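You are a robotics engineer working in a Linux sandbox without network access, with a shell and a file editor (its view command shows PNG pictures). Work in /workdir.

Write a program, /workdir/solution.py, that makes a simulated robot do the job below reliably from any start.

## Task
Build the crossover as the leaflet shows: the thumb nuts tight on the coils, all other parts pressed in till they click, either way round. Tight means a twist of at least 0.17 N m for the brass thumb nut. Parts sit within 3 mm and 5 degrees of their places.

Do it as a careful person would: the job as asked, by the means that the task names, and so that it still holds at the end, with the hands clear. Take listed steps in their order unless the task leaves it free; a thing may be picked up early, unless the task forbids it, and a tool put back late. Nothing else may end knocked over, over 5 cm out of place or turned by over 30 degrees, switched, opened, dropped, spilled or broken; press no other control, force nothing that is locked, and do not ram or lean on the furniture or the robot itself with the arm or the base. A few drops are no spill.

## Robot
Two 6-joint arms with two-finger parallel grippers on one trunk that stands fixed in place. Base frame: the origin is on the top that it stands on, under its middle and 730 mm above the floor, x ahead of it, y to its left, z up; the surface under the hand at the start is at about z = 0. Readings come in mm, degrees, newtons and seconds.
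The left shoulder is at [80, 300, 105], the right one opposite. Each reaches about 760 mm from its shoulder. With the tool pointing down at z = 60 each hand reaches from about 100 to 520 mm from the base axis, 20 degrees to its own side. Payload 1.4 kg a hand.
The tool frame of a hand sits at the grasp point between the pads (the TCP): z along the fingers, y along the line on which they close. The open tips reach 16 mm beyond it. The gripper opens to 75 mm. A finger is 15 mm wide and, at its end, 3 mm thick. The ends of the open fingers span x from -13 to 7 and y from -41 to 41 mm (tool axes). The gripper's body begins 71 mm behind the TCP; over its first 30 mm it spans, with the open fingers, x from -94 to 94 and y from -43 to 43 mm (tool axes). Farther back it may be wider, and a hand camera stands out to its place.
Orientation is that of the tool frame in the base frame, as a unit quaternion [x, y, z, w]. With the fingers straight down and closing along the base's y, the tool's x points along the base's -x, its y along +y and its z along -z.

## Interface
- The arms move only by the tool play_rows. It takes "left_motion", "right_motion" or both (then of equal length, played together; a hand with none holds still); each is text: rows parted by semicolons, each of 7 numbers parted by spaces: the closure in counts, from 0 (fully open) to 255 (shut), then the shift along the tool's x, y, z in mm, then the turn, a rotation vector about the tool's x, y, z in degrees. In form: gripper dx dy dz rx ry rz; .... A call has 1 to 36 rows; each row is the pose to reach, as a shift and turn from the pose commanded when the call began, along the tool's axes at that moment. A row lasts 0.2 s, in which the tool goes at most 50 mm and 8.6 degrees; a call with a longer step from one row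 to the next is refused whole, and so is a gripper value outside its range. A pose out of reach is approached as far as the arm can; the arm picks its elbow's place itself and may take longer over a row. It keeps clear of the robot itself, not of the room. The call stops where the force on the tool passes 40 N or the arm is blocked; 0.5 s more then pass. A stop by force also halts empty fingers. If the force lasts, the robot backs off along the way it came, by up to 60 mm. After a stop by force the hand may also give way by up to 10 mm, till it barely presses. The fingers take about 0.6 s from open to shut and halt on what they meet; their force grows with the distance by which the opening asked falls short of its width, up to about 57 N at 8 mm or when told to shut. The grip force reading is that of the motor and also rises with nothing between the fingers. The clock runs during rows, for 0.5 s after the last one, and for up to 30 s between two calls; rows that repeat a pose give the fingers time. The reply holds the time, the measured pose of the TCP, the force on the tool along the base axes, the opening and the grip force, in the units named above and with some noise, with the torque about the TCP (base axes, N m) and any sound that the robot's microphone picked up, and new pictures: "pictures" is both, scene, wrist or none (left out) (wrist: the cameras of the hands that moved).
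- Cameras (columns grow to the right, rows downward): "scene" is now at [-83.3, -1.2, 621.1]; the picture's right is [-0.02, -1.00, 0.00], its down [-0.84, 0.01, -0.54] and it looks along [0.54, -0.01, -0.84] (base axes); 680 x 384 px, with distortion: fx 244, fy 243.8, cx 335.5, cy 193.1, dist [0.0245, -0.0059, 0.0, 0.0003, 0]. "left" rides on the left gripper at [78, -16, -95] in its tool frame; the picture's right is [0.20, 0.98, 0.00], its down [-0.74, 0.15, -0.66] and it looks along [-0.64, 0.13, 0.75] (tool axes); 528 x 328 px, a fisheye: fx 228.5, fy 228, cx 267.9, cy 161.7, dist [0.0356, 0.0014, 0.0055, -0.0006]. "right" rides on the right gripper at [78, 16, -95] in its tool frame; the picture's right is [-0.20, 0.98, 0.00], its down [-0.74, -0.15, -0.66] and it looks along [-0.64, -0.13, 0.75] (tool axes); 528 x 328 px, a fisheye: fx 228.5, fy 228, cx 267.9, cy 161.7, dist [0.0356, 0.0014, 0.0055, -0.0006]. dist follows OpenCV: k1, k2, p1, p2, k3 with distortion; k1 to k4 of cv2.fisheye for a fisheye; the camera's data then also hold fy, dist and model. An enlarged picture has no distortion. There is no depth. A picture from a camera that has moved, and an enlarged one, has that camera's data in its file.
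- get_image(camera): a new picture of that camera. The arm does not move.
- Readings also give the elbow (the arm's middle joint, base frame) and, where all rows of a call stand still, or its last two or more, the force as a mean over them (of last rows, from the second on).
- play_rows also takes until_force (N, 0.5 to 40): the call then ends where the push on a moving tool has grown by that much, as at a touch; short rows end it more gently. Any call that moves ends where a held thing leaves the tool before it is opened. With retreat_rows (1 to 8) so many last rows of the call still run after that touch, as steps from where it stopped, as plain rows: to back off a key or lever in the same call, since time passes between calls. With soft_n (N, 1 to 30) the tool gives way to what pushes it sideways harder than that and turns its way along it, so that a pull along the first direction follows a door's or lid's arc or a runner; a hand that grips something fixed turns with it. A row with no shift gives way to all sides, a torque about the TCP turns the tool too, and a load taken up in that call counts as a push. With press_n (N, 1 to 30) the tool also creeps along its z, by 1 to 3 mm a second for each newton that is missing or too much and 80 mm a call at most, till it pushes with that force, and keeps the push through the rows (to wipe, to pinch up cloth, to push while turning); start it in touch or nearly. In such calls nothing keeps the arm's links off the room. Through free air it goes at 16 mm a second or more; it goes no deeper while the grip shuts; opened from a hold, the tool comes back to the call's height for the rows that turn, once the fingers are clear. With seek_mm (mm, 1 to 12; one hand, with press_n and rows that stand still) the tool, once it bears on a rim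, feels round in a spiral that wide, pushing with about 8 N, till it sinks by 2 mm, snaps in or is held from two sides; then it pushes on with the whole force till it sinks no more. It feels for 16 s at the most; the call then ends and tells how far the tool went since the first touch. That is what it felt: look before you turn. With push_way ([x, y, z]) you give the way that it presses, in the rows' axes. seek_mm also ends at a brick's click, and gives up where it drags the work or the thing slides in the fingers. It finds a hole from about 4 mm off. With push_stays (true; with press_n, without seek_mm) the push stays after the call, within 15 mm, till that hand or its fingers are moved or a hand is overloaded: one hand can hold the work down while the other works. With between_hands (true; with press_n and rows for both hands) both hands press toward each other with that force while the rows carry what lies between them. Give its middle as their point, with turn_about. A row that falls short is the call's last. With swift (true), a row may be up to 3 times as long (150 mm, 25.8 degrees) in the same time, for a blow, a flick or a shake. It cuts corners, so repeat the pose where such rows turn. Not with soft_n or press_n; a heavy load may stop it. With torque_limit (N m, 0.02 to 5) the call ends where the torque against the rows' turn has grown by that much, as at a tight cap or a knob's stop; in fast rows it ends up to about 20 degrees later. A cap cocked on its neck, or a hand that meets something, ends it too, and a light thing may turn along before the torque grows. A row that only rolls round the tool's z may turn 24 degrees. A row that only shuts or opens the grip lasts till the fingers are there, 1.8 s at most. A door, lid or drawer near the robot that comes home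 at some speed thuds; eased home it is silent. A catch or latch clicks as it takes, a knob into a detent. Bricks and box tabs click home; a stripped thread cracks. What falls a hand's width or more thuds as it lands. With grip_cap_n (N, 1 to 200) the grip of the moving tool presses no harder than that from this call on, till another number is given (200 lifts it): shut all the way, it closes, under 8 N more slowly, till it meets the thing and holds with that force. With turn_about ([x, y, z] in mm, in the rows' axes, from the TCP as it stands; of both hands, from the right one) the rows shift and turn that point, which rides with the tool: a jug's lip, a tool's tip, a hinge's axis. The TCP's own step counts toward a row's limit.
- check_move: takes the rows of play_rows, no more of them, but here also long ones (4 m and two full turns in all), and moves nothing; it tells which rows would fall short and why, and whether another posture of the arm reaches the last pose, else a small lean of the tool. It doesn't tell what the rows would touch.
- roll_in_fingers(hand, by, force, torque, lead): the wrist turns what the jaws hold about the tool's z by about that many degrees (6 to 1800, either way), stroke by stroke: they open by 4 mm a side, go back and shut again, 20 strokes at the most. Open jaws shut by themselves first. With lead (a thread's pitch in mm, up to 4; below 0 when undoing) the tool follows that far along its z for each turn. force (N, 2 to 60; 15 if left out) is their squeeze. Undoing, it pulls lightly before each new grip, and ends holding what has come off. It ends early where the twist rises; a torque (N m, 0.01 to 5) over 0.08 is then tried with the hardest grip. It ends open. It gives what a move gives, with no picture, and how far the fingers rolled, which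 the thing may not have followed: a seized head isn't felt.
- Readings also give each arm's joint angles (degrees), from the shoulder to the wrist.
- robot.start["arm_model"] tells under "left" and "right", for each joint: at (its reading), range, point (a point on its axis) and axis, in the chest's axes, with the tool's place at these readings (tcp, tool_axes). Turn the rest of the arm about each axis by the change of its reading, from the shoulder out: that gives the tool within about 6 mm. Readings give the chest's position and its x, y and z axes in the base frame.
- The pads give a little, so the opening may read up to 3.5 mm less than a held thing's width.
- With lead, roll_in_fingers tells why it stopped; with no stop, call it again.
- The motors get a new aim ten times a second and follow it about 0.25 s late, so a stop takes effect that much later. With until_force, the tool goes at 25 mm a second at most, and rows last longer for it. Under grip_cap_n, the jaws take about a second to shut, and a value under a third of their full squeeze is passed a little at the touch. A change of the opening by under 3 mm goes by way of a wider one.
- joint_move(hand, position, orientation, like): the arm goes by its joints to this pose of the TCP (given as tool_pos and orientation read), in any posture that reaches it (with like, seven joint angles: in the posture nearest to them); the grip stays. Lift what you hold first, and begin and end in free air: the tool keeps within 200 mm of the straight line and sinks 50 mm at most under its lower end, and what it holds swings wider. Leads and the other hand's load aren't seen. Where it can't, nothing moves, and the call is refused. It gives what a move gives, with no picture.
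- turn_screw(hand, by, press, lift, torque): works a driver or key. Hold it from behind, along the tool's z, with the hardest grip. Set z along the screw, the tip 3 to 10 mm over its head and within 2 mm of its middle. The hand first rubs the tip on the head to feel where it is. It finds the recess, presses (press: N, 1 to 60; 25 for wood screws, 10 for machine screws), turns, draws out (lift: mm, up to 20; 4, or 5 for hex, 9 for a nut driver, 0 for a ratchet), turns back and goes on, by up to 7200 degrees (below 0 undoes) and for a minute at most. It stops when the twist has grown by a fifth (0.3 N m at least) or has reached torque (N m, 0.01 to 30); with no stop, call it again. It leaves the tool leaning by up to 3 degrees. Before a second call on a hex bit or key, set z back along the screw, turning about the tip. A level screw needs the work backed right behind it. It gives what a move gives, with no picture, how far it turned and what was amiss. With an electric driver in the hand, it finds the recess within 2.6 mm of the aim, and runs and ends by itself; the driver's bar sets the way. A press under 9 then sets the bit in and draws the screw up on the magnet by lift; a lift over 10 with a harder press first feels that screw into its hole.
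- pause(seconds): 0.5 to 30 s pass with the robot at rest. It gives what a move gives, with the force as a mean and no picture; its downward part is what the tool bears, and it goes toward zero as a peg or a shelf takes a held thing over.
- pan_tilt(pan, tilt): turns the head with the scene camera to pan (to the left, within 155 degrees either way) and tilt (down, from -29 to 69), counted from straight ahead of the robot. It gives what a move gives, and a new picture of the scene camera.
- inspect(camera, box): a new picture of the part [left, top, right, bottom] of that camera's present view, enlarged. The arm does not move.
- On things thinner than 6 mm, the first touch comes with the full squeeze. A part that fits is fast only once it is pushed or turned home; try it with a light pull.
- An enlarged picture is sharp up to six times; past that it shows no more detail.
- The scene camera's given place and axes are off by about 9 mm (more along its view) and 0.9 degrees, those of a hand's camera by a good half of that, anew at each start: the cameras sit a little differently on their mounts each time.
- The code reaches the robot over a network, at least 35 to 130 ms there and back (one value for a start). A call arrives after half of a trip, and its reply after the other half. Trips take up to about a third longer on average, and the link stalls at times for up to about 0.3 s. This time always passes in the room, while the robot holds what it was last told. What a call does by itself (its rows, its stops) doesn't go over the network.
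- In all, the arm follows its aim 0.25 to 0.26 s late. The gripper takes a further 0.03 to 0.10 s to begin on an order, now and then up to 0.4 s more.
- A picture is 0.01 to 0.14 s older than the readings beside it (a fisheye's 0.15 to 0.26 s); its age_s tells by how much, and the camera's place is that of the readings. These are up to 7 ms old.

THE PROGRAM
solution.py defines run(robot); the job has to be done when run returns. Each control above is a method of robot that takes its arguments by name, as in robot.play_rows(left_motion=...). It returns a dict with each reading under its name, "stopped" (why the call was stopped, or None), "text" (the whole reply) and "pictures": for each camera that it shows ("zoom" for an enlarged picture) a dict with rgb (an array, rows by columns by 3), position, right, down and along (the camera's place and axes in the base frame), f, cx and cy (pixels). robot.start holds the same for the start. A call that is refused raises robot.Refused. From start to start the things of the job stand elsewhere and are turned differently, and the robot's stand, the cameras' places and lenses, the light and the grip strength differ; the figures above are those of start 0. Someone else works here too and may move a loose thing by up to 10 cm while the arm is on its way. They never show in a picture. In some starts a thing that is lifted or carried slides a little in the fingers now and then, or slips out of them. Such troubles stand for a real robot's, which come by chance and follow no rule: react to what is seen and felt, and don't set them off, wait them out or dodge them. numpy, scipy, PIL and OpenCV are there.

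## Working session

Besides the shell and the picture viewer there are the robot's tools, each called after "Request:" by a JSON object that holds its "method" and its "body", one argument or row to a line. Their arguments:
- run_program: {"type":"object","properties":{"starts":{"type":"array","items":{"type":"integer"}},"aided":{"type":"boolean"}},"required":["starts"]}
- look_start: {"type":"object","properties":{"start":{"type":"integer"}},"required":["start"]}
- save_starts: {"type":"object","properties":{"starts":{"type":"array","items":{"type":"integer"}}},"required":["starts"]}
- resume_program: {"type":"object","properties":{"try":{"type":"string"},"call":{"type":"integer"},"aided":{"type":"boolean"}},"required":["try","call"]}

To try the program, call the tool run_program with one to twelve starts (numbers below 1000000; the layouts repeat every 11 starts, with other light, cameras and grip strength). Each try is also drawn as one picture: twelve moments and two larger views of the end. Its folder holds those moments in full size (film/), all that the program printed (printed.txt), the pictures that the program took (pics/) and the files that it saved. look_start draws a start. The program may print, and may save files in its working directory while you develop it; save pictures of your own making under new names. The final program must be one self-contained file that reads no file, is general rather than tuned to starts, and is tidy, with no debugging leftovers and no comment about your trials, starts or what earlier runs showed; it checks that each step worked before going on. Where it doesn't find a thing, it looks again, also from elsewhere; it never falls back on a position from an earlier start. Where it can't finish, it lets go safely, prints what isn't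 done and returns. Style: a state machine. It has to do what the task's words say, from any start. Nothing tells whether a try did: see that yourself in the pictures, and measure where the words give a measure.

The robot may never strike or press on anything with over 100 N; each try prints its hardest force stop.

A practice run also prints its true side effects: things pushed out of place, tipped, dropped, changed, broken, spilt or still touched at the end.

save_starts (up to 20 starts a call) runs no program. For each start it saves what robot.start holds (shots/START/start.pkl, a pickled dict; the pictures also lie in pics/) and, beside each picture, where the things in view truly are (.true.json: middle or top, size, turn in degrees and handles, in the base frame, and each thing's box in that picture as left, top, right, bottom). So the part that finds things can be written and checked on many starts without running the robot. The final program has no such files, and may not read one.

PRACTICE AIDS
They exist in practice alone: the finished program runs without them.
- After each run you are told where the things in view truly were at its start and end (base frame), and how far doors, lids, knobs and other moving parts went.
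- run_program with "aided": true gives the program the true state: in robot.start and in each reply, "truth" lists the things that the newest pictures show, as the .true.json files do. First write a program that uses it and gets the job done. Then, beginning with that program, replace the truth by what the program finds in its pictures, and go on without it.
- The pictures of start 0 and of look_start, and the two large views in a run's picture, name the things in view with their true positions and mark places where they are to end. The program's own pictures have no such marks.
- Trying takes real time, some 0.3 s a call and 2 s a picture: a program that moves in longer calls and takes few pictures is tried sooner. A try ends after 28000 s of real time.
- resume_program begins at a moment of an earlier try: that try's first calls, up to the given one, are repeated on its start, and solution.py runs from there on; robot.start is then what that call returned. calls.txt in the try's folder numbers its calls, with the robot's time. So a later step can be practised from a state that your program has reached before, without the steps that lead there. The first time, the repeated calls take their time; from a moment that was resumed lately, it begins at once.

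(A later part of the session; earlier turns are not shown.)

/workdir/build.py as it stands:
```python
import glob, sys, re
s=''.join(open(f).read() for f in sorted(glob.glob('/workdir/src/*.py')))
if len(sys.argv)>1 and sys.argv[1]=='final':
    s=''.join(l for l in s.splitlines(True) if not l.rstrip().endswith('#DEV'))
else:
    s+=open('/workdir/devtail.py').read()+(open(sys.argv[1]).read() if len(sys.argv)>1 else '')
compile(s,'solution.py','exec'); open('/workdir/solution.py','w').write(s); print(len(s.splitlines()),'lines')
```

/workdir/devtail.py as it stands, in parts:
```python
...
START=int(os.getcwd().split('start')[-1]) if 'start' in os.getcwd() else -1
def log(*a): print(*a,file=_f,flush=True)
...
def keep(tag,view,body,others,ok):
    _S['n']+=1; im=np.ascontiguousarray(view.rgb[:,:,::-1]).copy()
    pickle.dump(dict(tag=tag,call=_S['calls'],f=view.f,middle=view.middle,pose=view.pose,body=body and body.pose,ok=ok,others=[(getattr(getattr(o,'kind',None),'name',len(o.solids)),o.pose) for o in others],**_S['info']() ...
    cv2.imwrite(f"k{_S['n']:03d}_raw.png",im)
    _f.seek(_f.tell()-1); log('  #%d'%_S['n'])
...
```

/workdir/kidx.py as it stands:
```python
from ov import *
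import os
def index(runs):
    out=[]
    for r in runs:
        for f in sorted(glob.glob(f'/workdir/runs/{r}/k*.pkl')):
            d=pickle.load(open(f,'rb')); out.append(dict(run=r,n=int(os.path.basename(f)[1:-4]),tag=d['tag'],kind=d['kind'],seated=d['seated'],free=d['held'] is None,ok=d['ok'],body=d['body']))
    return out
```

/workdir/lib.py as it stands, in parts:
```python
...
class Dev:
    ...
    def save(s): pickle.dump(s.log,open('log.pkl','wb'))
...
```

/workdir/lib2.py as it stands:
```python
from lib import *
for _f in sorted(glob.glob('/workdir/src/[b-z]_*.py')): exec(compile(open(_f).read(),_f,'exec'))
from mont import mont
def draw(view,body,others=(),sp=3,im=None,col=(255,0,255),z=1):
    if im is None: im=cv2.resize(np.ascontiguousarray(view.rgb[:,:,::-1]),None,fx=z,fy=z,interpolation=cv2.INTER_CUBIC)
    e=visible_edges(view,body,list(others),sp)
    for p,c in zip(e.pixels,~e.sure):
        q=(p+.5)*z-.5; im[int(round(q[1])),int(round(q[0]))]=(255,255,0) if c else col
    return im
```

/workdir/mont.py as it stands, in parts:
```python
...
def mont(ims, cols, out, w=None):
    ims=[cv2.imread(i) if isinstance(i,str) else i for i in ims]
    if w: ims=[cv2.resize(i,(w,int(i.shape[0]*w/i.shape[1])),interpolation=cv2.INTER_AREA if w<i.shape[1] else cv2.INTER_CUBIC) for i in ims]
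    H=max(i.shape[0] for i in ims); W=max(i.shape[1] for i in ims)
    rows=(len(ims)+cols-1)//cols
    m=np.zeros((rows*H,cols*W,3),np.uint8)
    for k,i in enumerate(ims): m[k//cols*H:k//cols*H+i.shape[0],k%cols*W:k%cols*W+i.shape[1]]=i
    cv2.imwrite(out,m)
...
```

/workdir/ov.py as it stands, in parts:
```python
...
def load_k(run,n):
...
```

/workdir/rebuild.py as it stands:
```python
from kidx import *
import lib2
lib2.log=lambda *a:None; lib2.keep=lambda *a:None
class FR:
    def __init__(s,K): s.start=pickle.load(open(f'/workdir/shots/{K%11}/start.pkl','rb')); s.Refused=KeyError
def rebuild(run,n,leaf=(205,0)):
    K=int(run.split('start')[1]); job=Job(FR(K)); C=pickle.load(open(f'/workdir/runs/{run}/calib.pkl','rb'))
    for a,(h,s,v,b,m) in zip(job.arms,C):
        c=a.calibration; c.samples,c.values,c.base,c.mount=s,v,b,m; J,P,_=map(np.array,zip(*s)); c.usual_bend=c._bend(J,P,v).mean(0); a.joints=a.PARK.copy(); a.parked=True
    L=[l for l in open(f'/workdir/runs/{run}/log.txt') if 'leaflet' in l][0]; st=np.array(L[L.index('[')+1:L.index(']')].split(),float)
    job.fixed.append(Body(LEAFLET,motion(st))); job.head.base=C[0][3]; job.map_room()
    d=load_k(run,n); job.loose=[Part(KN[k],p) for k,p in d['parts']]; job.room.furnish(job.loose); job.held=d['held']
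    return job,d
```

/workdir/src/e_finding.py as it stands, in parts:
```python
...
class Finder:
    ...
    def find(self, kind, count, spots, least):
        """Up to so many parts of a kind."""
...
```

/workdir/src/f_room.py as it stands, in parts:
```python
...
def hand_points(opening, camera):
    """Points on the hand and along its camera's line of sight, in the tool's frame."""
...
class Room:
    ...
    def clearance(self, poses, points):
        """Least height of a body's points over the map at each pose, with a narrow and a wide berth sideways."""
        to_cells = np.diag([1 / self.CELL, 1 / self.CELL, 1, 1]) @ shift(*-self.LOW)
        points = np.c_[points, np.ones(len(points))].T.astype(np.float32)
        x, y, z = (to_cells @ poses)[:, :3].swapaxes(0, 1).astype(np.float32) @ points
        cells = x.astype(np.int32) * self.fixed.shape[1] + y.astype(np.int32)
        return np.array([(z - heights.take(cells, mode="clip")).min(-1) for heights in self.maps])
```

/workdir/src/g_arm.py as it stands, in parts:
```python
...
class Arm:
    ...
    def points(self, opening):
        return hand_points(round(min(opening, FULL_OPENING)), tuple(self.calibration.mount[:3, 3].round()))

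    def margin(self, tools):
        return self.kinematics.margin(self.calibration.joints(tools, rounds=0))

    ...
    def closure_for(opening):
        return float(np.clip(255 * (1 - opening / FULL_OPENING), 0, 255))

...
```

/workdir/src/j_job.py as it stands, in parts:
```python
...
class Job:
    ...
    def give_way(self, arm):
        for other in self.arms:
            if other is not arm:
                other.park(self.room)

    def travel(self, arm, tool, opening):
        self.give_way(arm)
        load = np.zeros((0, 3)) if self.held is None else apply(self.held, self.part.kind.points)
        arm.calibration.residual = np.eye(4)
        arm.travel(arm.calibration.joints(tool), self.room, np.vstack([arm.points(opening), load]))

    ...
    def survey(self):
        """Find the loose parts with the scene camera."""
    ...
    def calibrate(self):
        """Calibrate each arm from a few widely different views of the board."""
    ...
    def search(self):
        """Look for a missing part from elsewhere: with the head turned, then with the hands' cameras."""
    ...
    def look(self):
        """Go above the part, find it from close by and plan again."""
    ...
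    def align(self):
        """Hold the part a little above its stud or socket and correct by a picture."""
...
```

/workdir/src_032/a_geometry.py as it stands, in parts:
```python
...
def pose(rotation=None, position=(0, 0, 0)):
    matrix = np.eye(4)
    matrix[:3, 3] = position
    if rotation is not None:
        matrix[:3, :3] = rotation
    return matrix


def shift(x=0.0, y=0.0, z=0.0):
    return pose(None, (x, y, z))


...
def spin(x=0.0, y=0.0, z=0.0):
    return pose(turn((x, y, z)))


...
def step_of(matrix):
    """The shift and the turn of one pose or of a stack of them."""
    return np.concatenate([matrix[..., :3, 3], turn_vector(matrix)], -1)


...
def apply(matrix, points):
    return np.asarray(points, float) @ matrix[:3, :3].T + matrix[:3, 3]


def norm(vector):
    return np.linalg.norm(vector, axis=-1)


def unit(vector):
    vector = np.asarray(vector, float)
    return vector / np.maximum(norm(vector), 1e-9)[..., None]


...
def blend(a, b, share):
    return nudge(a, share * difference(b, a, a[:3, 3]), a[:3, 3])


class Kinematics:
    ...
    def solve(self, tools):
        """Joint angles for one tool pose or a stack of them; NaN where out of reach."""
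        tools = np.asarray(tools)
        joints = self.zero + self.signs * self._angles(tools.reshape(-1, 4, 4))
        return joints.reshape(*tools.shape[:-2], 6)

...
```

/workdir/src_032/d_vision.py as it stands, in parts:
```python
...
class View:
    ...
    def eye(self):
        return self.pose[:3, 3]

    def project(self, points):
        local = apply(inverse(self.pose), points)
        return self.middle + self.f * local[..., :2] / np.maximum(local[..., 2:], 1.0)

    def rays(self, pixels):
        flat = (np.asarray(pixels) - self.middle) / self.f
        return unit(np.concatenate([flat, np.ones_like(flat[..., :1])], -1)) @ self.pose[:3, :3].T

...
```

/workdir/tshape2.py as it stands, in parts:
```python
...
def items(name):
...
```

View /workdir/v/m.png

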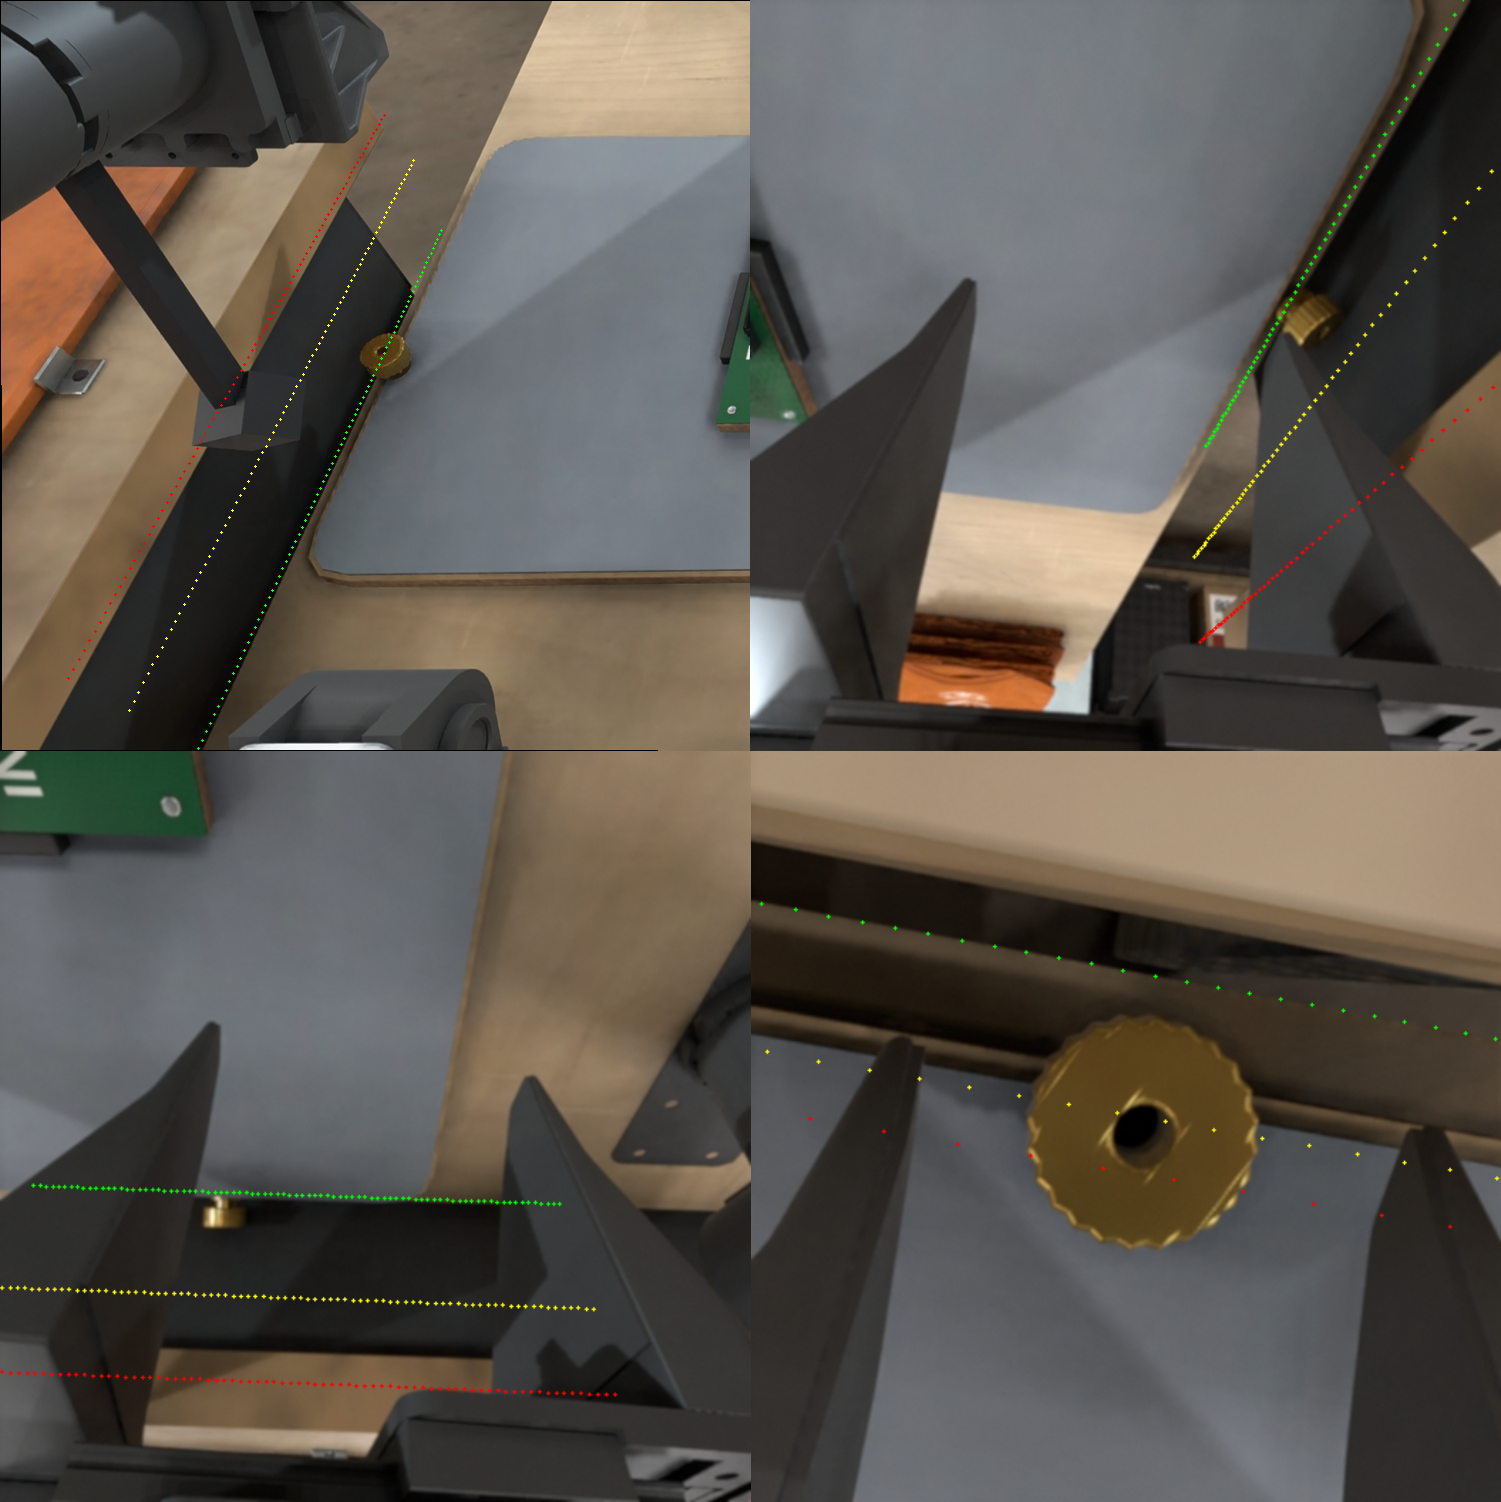

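```bash
cd /workdir && cat > t.py <<'E'
from rebuild import *
V={n:load_k('033_start26',n)['view'] for n in (78,84,79)}
s=528/751
obs={'top':[(78,(5,675)),(78,(300,200)),(84,(300*s,678*s)),(79,(375*s,122*s))],'low':[(78,(38,750)),(78,(345,198)),(84,(300*s,601*s)),(79,(375*s,157*s))]}
for k,L in obs.items():
    A=[];b=[]
    for n,p in L:
        r=V[n].rays(np.array(p,float)); e=V[n].eye; nn=unit(np.array([r[2],-r[1]])); A.append(nn); b.append(nn@e[1:])
    x=np.linalg.lstsq(np.array(A),np.array(b),rcond=None)[0]; print(k,x,np.array(A)@x-b)
v=V[78]
for p,z in (((385,122),78),((345,198),78),((413,292),None)):
    r=v.rays(np.array(p,float)); print(v.eye+r*((386 if z else 400)-v.eye[1])/r[1])
E
OMP_NUM_THREADS=1 python t.py; ls runs | tr '\n' ' ' | tail -c 900; sed -n 1,30p ov.py; sed -n 1,14p tdet2.py
```

```text
top [384.86 107.28] [ 0.99 -3.8   1.77  1.79]
low [385.86  72.1 ] [-0.77 -0.97  1.12  1.  ]
[ 99.47 386.    72.1 ]
[ 36.98 386.    70.43]
[ 50.03 400.   -44.41]
_start6 006_start7 007_start0 007_start6 007_start7 008_start0 009_start3 010_start1 010_start3 010_start9 011_start0 012_start0 013_start0 014_start0 015_start0 016_start0 017_start0 018_start0 018_start11 018_start22 018_start33 018_start6 019_start0 019_start11 019_start22 019_start33 019_start6 020_start11 020_start12 020_start13 020_start14 020_start15 020_start16 020_start17 020_start18 020_start19 020_start20 020_start21 021_start0 021_start3 021_start5 021_start9 022_start0 023_start0 024_start0 024_start3 024_start5 024_start9 025_start10 025_start6 025_start7 025_start8 029_start107 029_start121 029_start122 029_start129 029_start130 029_start138 029_start139 029_start140 029_start142 029_start146 029_start147 029_start155 030_start10 031_start23 031_start34 031_start45 031_start56 032_start155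 032_start28 032_start29 032_start30 033_start24 033_start26 033_start39 033_start44 from lib2 import *
import sys, pickle
KN={k.name:k for k in KINDS}
def load_k(run,n):
    d=pickle.load(open(f'/workdir/runs/{run}/k{n:03d}.pkl','rb')); im=cv2.imread(f'/workdir/runs/{run}/k{n:03d}_raw.png')
    v=View(dict(rgb=im[:,:,::-1],f=d['f'],cx=d['middle'][0],cy=d['middle'][1]),d['pose']); d['view']=v
    act=[a for a in d['arms'] if not a[3]]; a=act[-1] if act else d['arms'][0]; d['arm']=a
    d['tool']=v.pose@inverse(a[1]); d['fing']=Body(finger_solids(a[2]),d['tool'])
    d['P']=[Body(KN[n].solids,p) for n,p in d['parts']]
    d['fixed']=[Body(BOARD,np.eye(4)),Body(GROUND,np.eye(4))]
    d['B']=Body(KN[d['kind']].solids,d['body']) if d['tag'] in('held','look') and d['kind'] and d['body'] is not None else None
    if d['tag']=='board' and d['held'] is not None: d['B']=Body(KN[d['kind']].solids,d['tool']@d['held'])
    return d
def overlay(run,n,z=1,crop=None,raw=False):
    d=load_k(run,n); v=d['view']; B=[d['B']] if d['B'] else []
    if raw: im=cv2.resize(np.ascontiguousarray(v.rgb[:,:,::-1]),None,fx=z,fy=z,interpolation=cv2.INTER_CUBIC)
    else:
        im=draw(v,d['fixed'][0],[d['fixed'][1],d['fing'],*B,*d['P']],5,z=z,col=(0,255,255))
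        im=draw(v,d['fing'],[*d['fixed'],*B,*d['P']],4,im=im,z=z,col=(0,0,255))
        if B: im=draw(v,B[0],[*d['fixed'],d['fing'],*d['P']],3,im=im,z=z)
    if crop and B:
        c=v.project(B[0].pose[:3,3])*z; r=crop*v.scale(B[0].pose[:3,3])*z
        im=cv2.getRectSubPix(im,(int(2*r),int(2*r)),(float(round(c[0]))+.5*(1-int(2*r)%2),float(round(c[1]))+.5*(1-int(2*r)%2)))
    cv2.putText(im,f"{n} {d['tag']}",(3,14),0,.5,(255,255,255),1)
    return im
if __name__=='__main__':
    run=sys.argv[1]; cols=int(sys.argv[2]); z=float(sys.argv[3]); crop=float(sys.argv[4])
    ims=[overlay(run,int(n.rstrip('r')),z,crop,n.endswith('r')) for n in sys.argv[5:]]
    print([i.shape for i in ims]); mont(ims,cols,'/workdir/v/m.png')
from ov import *
import pal, time, os, multiprocessing as mp
TR={K%11:d['truth'] for K,d in pal.M.items()}
CASES=[(os.path.basename(r),n) for r in sorted(glob.glob('/workdir/runs/029_*')) for n in (1,2)]+[(os.path.basename(r),1) for r in sorted(glob.glob('/workdir/runs/025_*'))]+[('mos',K) for K in pal.M]
ALL=[]; _r=Finder.recognise
def rec(s,k,sp):
    p=_r(s,k,sp); ALL.append(p); return p
Finder.recognise=rec
def scene(run,n):
    v,k,t=scene0(run,n); v.light=v.light_on_mat(k); return v,k,t
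def scene0(run,n):
    if run=='mos':
        d=pal.M[n]; return View(d['pic'],d['pose']),[Body(BOARD,np.eye(4)),Body(GROUND,np.eye(4)),Body(LEAFLET,d['leaflet'])],TR[n%11]
    d=load_k(run,n); L=[l for l in open(f'/workdir/runs/{run}/log.txt') if 'leaflet' in l][0]; st=np.array(L[L.index('[')+1:L.index(']')].split(),float)
```

```bash
cd /workdir && cat > t.py <<'E'
from ov import *
import pal
ims=[];ims2=[]
runs=['033_start44','032_start155','033_start24','024_start3','033_start26','024_start5','033_start39','032_start29','032_start30','024_start9','025_start10']
for r in runs:
    d=load_k(r,1); v=d['view']; im=np.ascontiguousarray(v.rgb[:,:,::-1]).copy()
    for y,z,c in ((385.5,110,(0,0,255)),(385.5,72,(0,255,255))):
        P=np.array([(x,y,z) for x in np.arange(100,-250,-8)])
        for p in v.project(P): cv2.circle(im,tuple(int(a) for a in p),2,c,-1)
    P=np.vstack([np.linspace((135,-413,150),(535,-413,150),30),np.linspace((135,-413,150),(135,-713,150),30),np.linspace((135,-413,150),(135,-413,-22),20),np.linspace((135,-413,-22),(535,-413,-22),30)])
    for p in v.project(P): cv2.circle(im,tuple(int(a) for a in p),2,(0,0,255),-1)
    ims.append(cv2.resize(im[:700,:500],(250,350))); ims2.append(cv2.resize(im[:700,-500:],(250,350)))
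mont(ims+[ims[0]*0]+ims2,6,'v/m.png')
E
OMP_NUM_THREADS=1 python t.py
```

```text
(no output)
```

View /workdir/v/m.png

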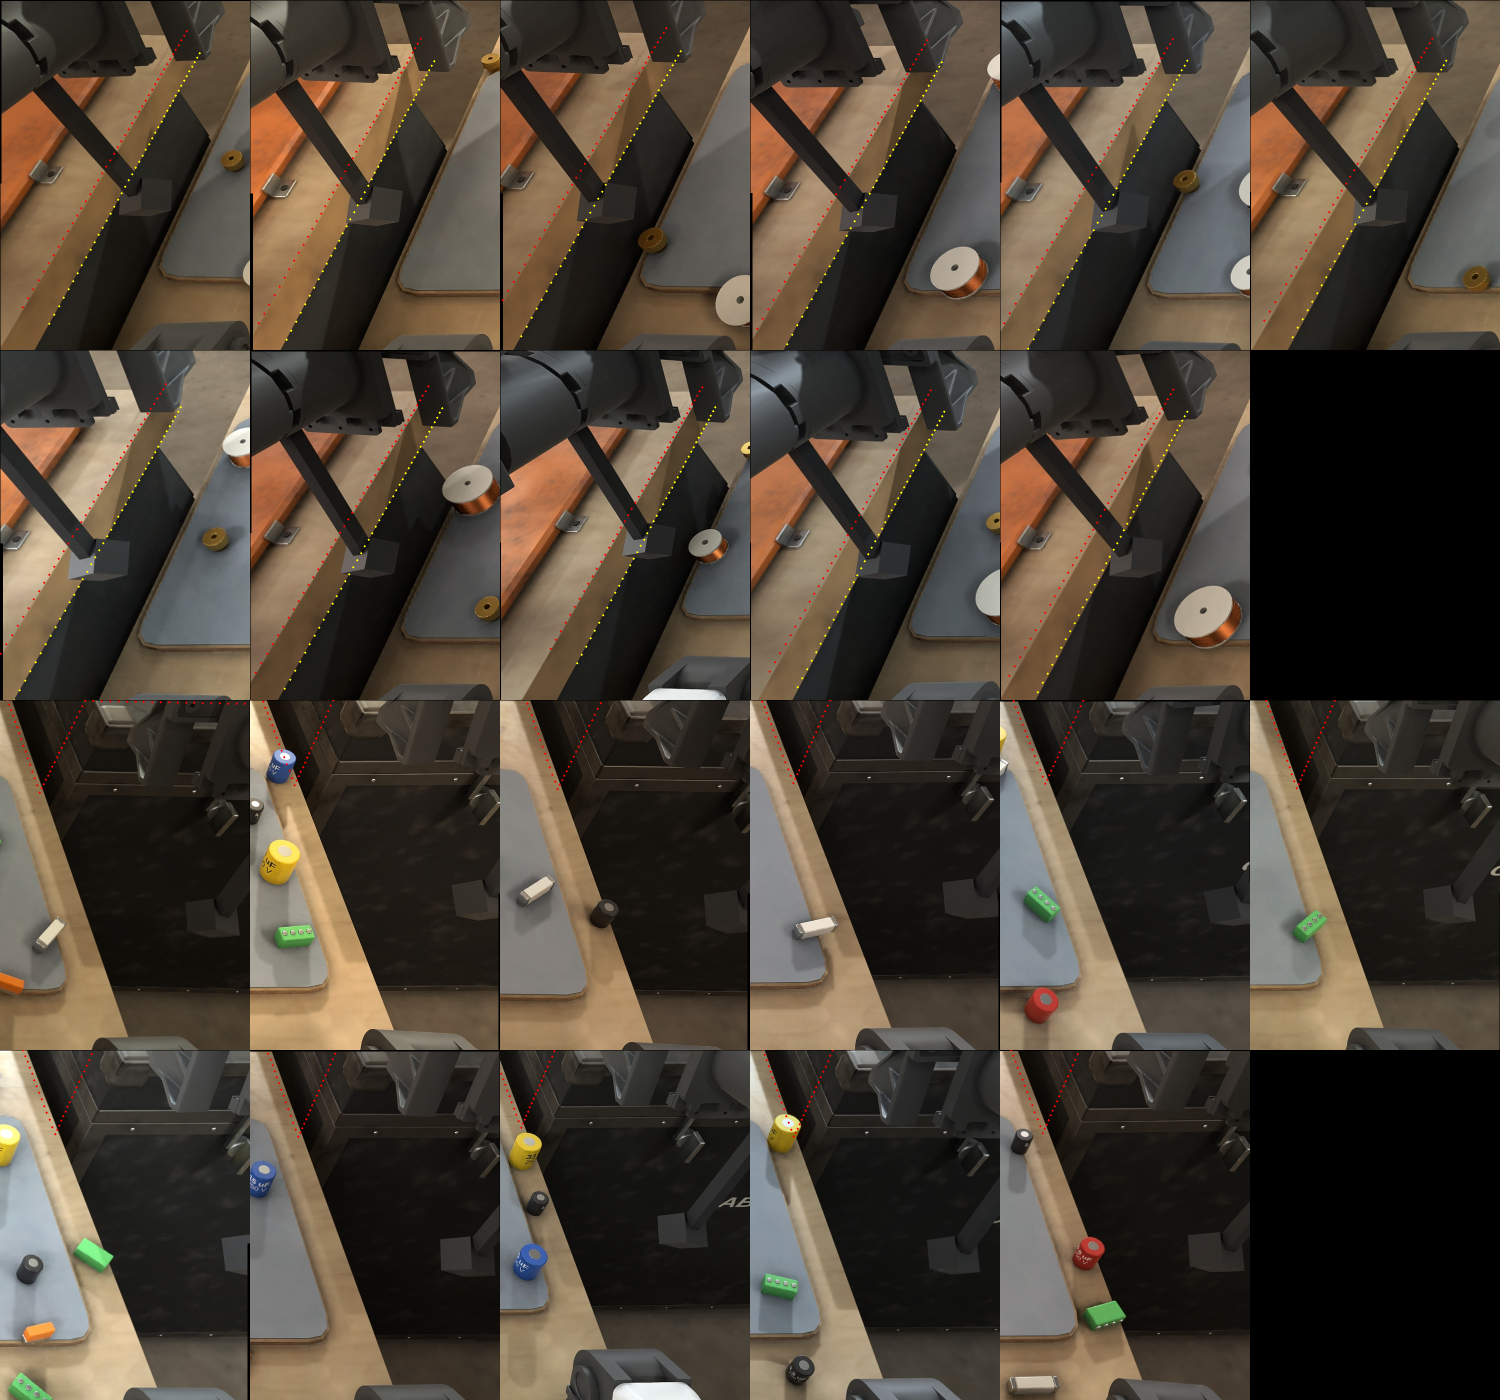

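```bash
cd /workdir && cp -r src src_033 && cat > cfg_map.py <<'E'
def setup(job):
    def go():
        rng=np.random.default_rng(START); out=[]
        if START%2==0:
            job.survey(); job.calibrate(); arm=job.arms[1]
            for eye,tg in (((20,-330,170),(150,-430,40)),((60,-250,230),(150,-430,100)),((100,-340,260),(170,-430,60)),((-30,-420,150),(150,-430,60)),((150,-300,150),(150,-430,40))):
                eye=np.array(eye,float); ray=unit(np.array(tg)-eye); cams=np.array([pose(align(Z,ray),eye)@spin(z=a) for a in range(0,360,10)]); tools=cams@inverse(arm.calibration.mount)
                m=arm.margin(tools); c=job.room.clearance(tools,arm.points(75))[1]; ok=(m>8)&(c>30)
                log(eye,ok.sum())
                if ok.any():
                    job.travel(arm,tools[np.where(ok,m,-99).argmax()],75); v=arm.look(apply(arm.camera,(0,0,200)),400); log('view '); keep('case',v,None,[],True)
            job.give_way(None); return
        t0=time.time()
        for i in range(1500):
            arm=job.arms[i%4>0]; K=arm.kinematics; side=np.sign(K.base[1])
            az=-side*rng.uniform(-25,100); R=spin(z=az)@spin(y=rng.uniform(-35,40))@spin(x=rng.uniform(-30,30))@spin(z=rng.uniform(-115,115))@spin(y=180)
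            z=rng.uniform(12,50) if rng.random()<.6 else rng.uniform(50,120); rs=np.arange(250,70,-5.0)
            tools=np.array([shift(*(K.base[:2]+r*np.array([np.cos(np.radians(az)),np.sin(np.radians(az))])),z)@R for r in rs])
            J=K.solve(tools); ok=np.cumprod(K.margin(J)>1).astype(bool)
            if ok.sum()<8: continue
            tools=tools[ok]; op=rng.uniform(20,75)
            table=np.c_[np.full(len(tools),arm.closure_for(op)),step_of(inverse(arm.command)@tools)]
            try: r=job.robot.check_move(**{arm.hand+'_motion':";".join(" ".join(f"{n:.3f}" for n in row) for row in table)})
            except job.robot.Refused as e: log('refused',e); continue
            out.append((arm.hand,op,tools,J[ok],r['text']))
            if len(out)<6: log(r['text'])
            if len(out)%50==0: pickle.dump(out,open('map.pkl','wb'))
            if time.time()-t0>600: break
        pickle.dump(out,open('map.pkl','wb')); print(len(out))
    job.run=go
E
python build.py cfg_map.py
```

```text
2425 lines
```

Request:
{"method": "run_program", "body": {
  "starts": [0,1]
}}

```text
start 0: the program ran to its end; ended at 112 s after 50 calls; force stops 0; side effects: none; picture: runs/034_start0/film.png
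truly, at the start (base frame, mm): large copper coil middle [439.0, 339.0, 26.0], turned 177.0 degrees; medium copper coil middle [209.0, 220.0, 24.0], turned -47.0 degrees; small copper coil middle [195.0, 306.0, 22.0], turned -26.0 degrees; brass thumb nut middle [339.0, 392.0, 21.0], turned -101.0 degrees; brass thumb nut middle [177.0, 25.0, 10.0], turned -119.0 degrees; brass thumb nut middle [484.0, 120.0, 21.0], turned -150.0 degrees; ceramic resistor middle [330.0, -224.0, 20.0], turned -116.0 degrees; ceramic resistor middle [256.0, -291.0, 20.0], turned -137.0 degrees; green terminal block middle [227.0, 68.0, 21.0], turned -5.0 degrees; green terminal block middle [396.0, -250.0, 21.0], turned 93.0 degrees; orange blade fuse middle [195.0, -229.0, 22.0], turned -110.0 degrees; yellow can capacitor middle [478.0, -97.0, 34.0], turned 41.0 degrees; blue can capacitor middle [558.0, -261.0, 20.0], turned 65.0 degrees; red can capacitor middle [493.0, -226.0, 29.0], turned 13.0 degrees; black can capacitor middle [323.0, -125.0, 26.0], turned 7.0 degrees; circuit board middle [357.0, 65.0, 38.0], turned -90.0 degrees
truly, at the end (base frame, mm): large copper coil middle [439.0, 339.0, 26.0], turned 177.0 degrees; medium copper coil middle [209.0, 220.0, 24.0], turned -47.0 degrees; small copper coil middle [195.0, 306.0, 22.0], turned -26.0 degrees; brass thumb nut middle [339.0, 392.0, 21.0], turned -101.0 degrees; brass thumb nut middle [177.0, 25.0, 10.0], turned -119.0 degrees; brass thumb nut middle [484.0, 120.0, 21.0], turned -150.0 degrees; ceramic resistor middle [330.0, -224.0, 20.0], turned -116.0 degrees; ceramic resistor middle [256.0, -291.0, 20.0], turned -137.0 degrees; green terminal block middle [227.0, 68.0, 21.0], turned -5.0 degrees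; green terminal block middle [396.0, -250.0, 21.0], turned 93.0 degrees; orange blade fuse middle [195.0, -229.0, 22.0], turned -110.0 degrees; yellow can capacitor middle [478.0, -97.0, 34.0], turned 41.0 degrees; blue can capacitor middle [558.0, -261.0, 20.0], turned 65.0 degrees; red can capacitor middle [493.0, -226.0, 29.0], turned 13.0 degrees; black can capacitor middle [323.0, -125.0, 26.0], turned 7.0 degrees; cable reeler crank middle [306.0, 680.0, 312.0], turned to 0.0 degrees (shut 0.0, open 360.0)
truly, parts that move: flight case left latch turns from 0 (shut) to 70 (open) degrees: 0 at the start, 0 to 0 on the way, 0 at the end; cable reeler crank turns from 0 (shut) to 360 (open) degrees: 0 at the start, 0 to 0 on the way, 0 at the end

start 1: the program ran to its end; ended at 163 s after 1100 calls; force stops 0; side effects: none; picture: runs/034_start1/film.png
truly, at the start (base frame, mm): large copper coil middle [482.0, 215.0, 26.0], turned 90.0 degrees; medium copper coil middle [542.0, 319.0, 19.0], turned -158.0 degrees; small copper coil middle [171.0, 127.0, 16.0], turned 177.0 degrees; brass thumb nut middle [194.0, 251.0, 21.0], turned 165.0 degrees; brass thumb nut middle [238.0, 171.0, 21.0], turned 163.0 degrees; ceramic resistor middle [220.0, 11.0, 20.0], turned -52.0 degrees; ceramic resistor middle [465.0, -16.0, 20.0], turned -165.0 degrees; green terminal block middle [168.0, -95.0, 10.0], turned 158.0 degrees; green terminal block middle [248.0, -271.0, 21.0], turned -175.0 degrees; orange blade fuse middle [518.0, -264.0, 22.0], turned 127.0 degrees; yellow can capacitor middle [339.0, -275.0, 34.0], turned 177.0 degrees; blue can capacitor middle [510.0, -326.0, 20.0], turned -175.0 degrees; red can capacitor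 middle [411.0, -192.0, 29.0], turned -112.0 degrees; black can capacitor middle [424.0, -265.0, 26.0], turned -38.0 degrees; circuit board middle [357.0, 65.0, 38.0], turned -90.0 degrees; crossover kit board middle [357.0, 65.0, 10.0], turned -90.0 degrees
truly, at the end (base frame, mm): large copper coil middle [482.0, 215.0, 26.0], turned 90.0 degrees; medium copper coil middle [542.0, 319.0, 19.0], turned -158.0 degrees; small copper coil middle [171.0, 127.0, 16.0], turned 177.0 degrees; brass thumb nut middle [194.0, 251.0, 21.0], turned 165.0 degrees; brass thumb nut middle [238.0, 171.0, 21.0], turned 163.0 degrees; ceramic resistor middle [220.0, 11.0, 20.0], turned -52.0 degrees; ceramic resistor middle [465.0, -16.0, 20.0], turned -165.0 degrees; green terminal block middle [168.0, -95.0, 10.0], turned 158.0 degrees; green terminal block middle [248.0, -271.0, 21.0], turned -175.0 degrees; orange blade fuse middle [518.0, -264.0, 22.0], turned 127.0 degrees; yellow can capacitor middle [339.0, -275.0, 34.0], turned 177.0 degrees; blue can capacitor middle [510.0, -326.0, 20.0], turned -175.0 degrees; red can capacitor middle [411.0, -192.0, 29.0], turned -112.0 degrees; black can capacitor middle [424.0, -265.0, 26.0], turned -38.0 degrees; circuit board middle [357.0, 65.0, 38.0], turned -90.0 degrees; crossover kit board middle [357.0, 65.0, 10.0], turned -90.0 degrees
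1100
```

```bash
cd /workdir && head -c 2500 runs/034_start1/log.txt; tail -12 runs/034_start0/log.txt | cut -c1-100; cat > t.py <<'E'
from ov import *
import glob
ims=[]
for f in sorted(glob.glob('runs/034_start0/k*.pkl')):
    n=int(f[-7:-4]); d=load_k('034_start0',n)
    if d['tag']!='case': continue
    v=d['view']; im=np.ascontiguousarray(v.rgb[:,:,::-1]).copy(); im=(255*(im/255.)**0.6).astype(np.uint8); print(n,v.eye,im.shape)
    P=np.vstack([np.linspace((135,-413,150),(535,-413,150),60),np.linspace((135,-413,150),(135,-713,150),50),np.linspace((135,-413,150),(135,-413,-22),30),np.linspace((135,-413,-22),(535,-413,-22),60)])
    P=P[apply(inverse(v.pose),P)[:,2]>20]
    for p in v.project(P): cv2.circle(im,tuple(int(a) for a in p),1,(0,0,255),-1)
    ims.append(im)
mont(ims,3,'v/m.png')
E
python t.py
```

```text
right hand would fall short: row 26, 27, 28, 29, 30, 31, 32, 33, 34, 35, 36 (row 26: the arm would meet the robot's body; short by 6.0 mm and 0.0 degrees; no clear posture reaches the last pose from here)
right hand would fall short: row 16, 17, 18, 19, 20, 21, 22, 23, 24, 25, 26, 27, 28, 29, 30, 31, 32, 33, 34, 35, 36 (row 16: the arm would meet the robot's body; short by 5.0 mm and 0.0 degrees; no clear posture reaches the last pose from here)
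every row is in reach
left hand would fall short: row 25, 26, 27, 28, 29, 30, 31, 32, 33, 34, 35, 36 (row 25: the arm would meet the robot's body; short by 5.0 mm and 0.0 degrees; no clear posture reaches the last pose from here; it does with the tool turned by [-3.0, 27.0, 12.0] degrees about the base axes)
right hand would fall short: row 32, 33, 34, 35, 36 (row 32: the arm would meet the robot's body; short by 5.0 mm and 0.0 degrees; no clear posture reaches the last pose from here; it does with the tool turned by [-27.0, 8.0, -10.0] degrees about the base axes)
END t=0 real=573 call=1100
[  60. -250.  230.] 8
  travel right share 0 spare 54.5
view   #16
[ 100. -340.  260.] 2
  travel right share 0.08 spare 1.6
view   #17
[ -30. -420.  150.] 8
  travel right share 0.16 spare 22.2
view   #18
[ 150. -300.  150.] 0
  travel right share 0 spare 47.1
END t=112 real=151 call=50
16 [  60.09 -246.63  229.5 ] (528, 528, 3)
17 [ 102.33 -342.27  261.64] (528, 528, 3)
18 [ -30.35 -418.31  150.14] (528, 528, 3)
```

View /workdir/v/m.png

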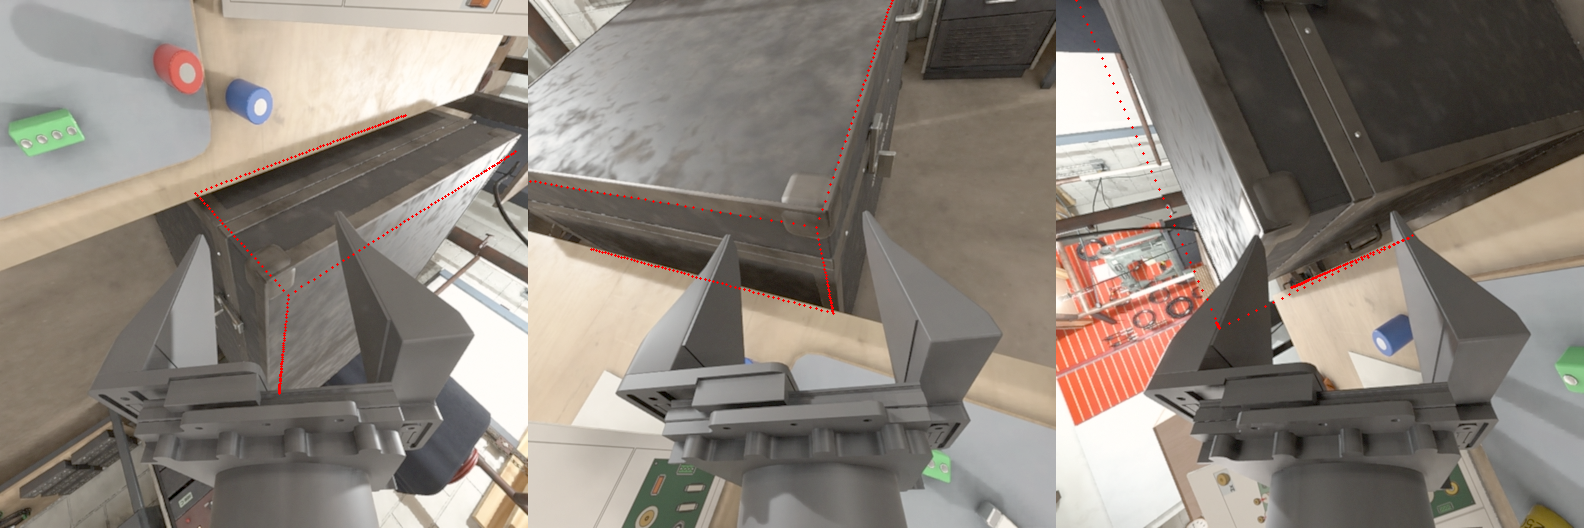

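```bash
cd /workdir && cat > t.py <<'E'
from ov import *
import re
V={n:load_k('034_start0',n)['view'] for n in (16,17,18)}
A=np.zeros((3,3));b=np.zeros(3)
for n,p in ((16,(268,284)),(17,(302,210)),(18,(207,236))):
    r=V[n].rays(np.array(p,float)); M=np.eye(3)-np.outer(r,r); A+=M; b+=M@V[n].eye
c=np.linalg.solve(A,b); print(c)
for n,p in ((16,(500,143)),(17,(2,168)),(17,(372,2)),(18,(45,2))):
    r=V[n].rays(np.array(p,float)); print(n,V[n].eye+r*(c[2]-V[n].eye[2])/r[2])
D=pickle.load(open('runs/034_start1/map.pkl','rb'))
import collections
print(collections.Counter(re.sub(r'[-\d.]+','#',t[t.find('(')+1:t.find(';')]) for *_,t in D).most_common(6))
rows=[]
for h,op,T,J,t in D:
    m=re.search(r'row (\d+): the arm would meet',t)
    if m:
        i=int(m.group(1))-1
        if i>0: rows.append((h,op,T[i-1],T[i],J[i-1],J[i]))
        else: print('first',J[0].round())
    elif 'every' in t: rows.append((h,op,T[-1],None,J[-1],None))
pickle.dump(rows,open('v/bound.pkl','wb')); print(len(rows))
E
python t.py
```

```text
[ 145.21 -460.3   102.07]
16 [ 653.04 -449.12  102.07]
17 [ 530.95 -462.44  102.07]
17 [ 137.79 -811.68  102.07]
18 [  597.8  -1256.7    102.07]
[("row #: the arm would meet the robot's body", 1011), ('every row is in reac', 84), ('row #: joint # at its end (# is at the shoulder)', 5)]
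first [ 78. -16. 150.  28.  76.  88.]
first [ 83.   6. 120.  63.  91.  97.]
first [ 82.   9. 117.  55.  76.   6.]
first [ 81.   2. 128.  50.  62. -84.]
first [ 67. -17. 151.  19.  67.  39.]
first [ 84.  18. 107.  68.  73. -40.]
first [ 79.  16. 112.  69. 108.  86.]
first [ 64.   0. 141.  29.  59.  46.]
first [ 81.  22. 109.  72.  90.  87.]
first [ 71.   6. 122.  52.  69.  32.]
first [ 82.  32. 101.  83.  79.  75.]
first [ 79.  10. 120.  51.  74. -25.]
first [ 75. -24. 154.  23.  79.  87.]
first [ 71.   4. 129.  49.  73.  67.]
first [ 79.  27. 105.  72.  82.  58.]
first [ 85.   9. 113.  62.  96.  39.]
first [120.  -2. 137.  35. 126. -29.]
first [ 76. -11. 143.  27.  79.  41.]
first [ 66. -12. 146.  28.  64.  54.]
first [ 76.   7. 123.  50.  62.   6.]
first [ 74.   3. 121.  57.  81.  54.]
first [125.  -4. 135.  38. 121. -32.]
first [ 78.  27. 104.  72.  70.  17.]
first [128.   3. 140.  29. 127. -36.]
first [ 79.  28. 103.  81. 115.  99.]
first [127.  -3. 135.  47. 118. -81.]
first [84. 31. 93. 86. 95. 55.]
first [84. 37. 97. 77. 70. 11.]
first [ 79.   9. 114.  60.  68. -32.]
first [ 84.  19. 111.  64.  78.  38.]
first [ 78. -10. 133.  42.  85.  50.]
first [79. 39. 95. 86. 84. 68.]
first [ 80. -10. 136.  38.  80.  46.]
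first [ 77.  18. 114.  68.  80.  78.]
first [ 81.  18. 110.  74.  93.  98.]
first [ 73.  16. 125.  57.  65.  79.]
first [ 70.  -1. 137.  31.  63.  14.]
first [ 82.  32.  98.  85.  75. -97.]
first [ 84.  20. 105.  69.  71. -21.]
first [ 84.  22. 108.  64.  95.  28.]
first [ 82.  11. 111.  73. 113.  96.]
first [ 81.  30.  97.  79.  67. -40.]
first [119.  12. 121.  55. 108. -46.]
first [78. 35. 93. 85. 86. 43.]
first [ 85. -15. 141.  38.  60. -84.]
first [ 83.  -0. 131.  39.  66. -19.]
first [ 80. -17. 139.  44. 110. 100.]
first [123.   4. 139.  33. 124. -53.]
first [ 85. -21. 143.  27.  77.   4.]
first [ 78.  10. 121.  52.  68.  20.]
first [124.  16. 123.  52. 117. -40.]
first [ 85.  19. 106.  67.  88.   2.]
first [ 77.  -3. 128.  47.  63.  26.]
first [ 77.  -2. 124.  57. 100.  81.]
first [ 70.  29. 101.  83.  71.  55.]
first [ 76.  17. 111.  69.  84.  65.]
1039
```

```bash
cd /workdir && cat > t.py <<'E'
from ov import *
import matplotlib
E
python -c "import matplotlib" ; cat > t.py <<'E'
from ov import *
rows=pickle.load(open('v/bound.pkl','rb'))
R=[r for r in rows if r[3] is not None]
S=[]
for h,op,Tf,Tc,Jf,Jc in R:
    s=1 if h=='left' else -1; cam=(78,-16*s,-95); P=hand_points(round(op),cam); T=blend(Tf,Tc,.5)
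    W=apply(T,P)-(60,300*s,0); r=norm(W[:,:2]); i=np.where(W[:,2]<150,r,1e3).argmin()
    tcp=T[:3,3]-(60,300*s,0); az=-s*np.degrees(np.arctan2(tcp[1],tcp[0]))
    S.append((r[i],W[i,2],*P[i],az,norm(tcp[:2]),tcp[2],*Jf[1:],s))
S=np.array(S); np.save('v/S.npy',S)
def grp(p): return 'cam' if p[0]>50 else 'finger' if p[2]>-65 else 'body-far' if p[0]<-70 and p[2]>-110 else 'body' if p[2]>-110 else 'wrist'
import collections; G=collections.defaultdict(list)
for s in S: G[grp(s[2:5])].append(s)
for g,L in G.items():
    L=np.array(L); print(g,len(L),'r pct',np.percentile(L[:,0],[0,5,25,50,75,95,100]).round(),'z',np.percentile(L[:,1],[0,50,100]).round())
im=np.full((900,1400,3),255,np.uint8); col=dict(cam=(0,0,255),finger=(0,160,0),body=(255,0,0),wrist=(0,0,0)); col['body-far']=(255,0,255)
for s in S:
    cv2.circle(im,(int(s[0]*4),int(880-s[1]*5)),2,col[grp(s[2:5])],-1); cv2.circle(im,(int(850+s[5]*5),int(880-s[0]*5)),2,col[grp(s[2:5])],-1)
for a in range(0,170,20): cv2.putText(im,str(a),(a*4,895),0,.4,(0,0,0)); cv2.putText(im,str(a),(0,880-a*5),0,.4,(0,0,0)); cv2.putText(im,str(a),(700,880-a*5),0,.4,(0,0,0)); cv2.putText(im,str(a-20),(850+(a-20)*5,895),0,.4,(0,0,0))
cv2.imwrite('v/m.png',im)
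E
python t.py
```

```text
finger 404 r pct [ 44.  53.  64.  71.  80. 109. 211.] z [  3.  87. 150.]
body 147 r pct [ 45.  54.  66.  73.  84. 105. 119.] z [ 78. 123. 149.]
cam 360 r pct [ 29.  38.  49.  54.  60.  78. 111.] z [ 26. 134. 150.]
wrist 39 r pct [ 41.  47.  52.  58.  81. 100. 109.] z [112. 138. 150.]
body-far 5 r pct [70. 73. 81. 84. 89. 93. 94.] z [121. 141. 149.]Traceback (most recent call last):
  File "<string>", line 1, in <module>
    import matplotlib
ModuleNotFoundError: No module named 'matplotlib'
```

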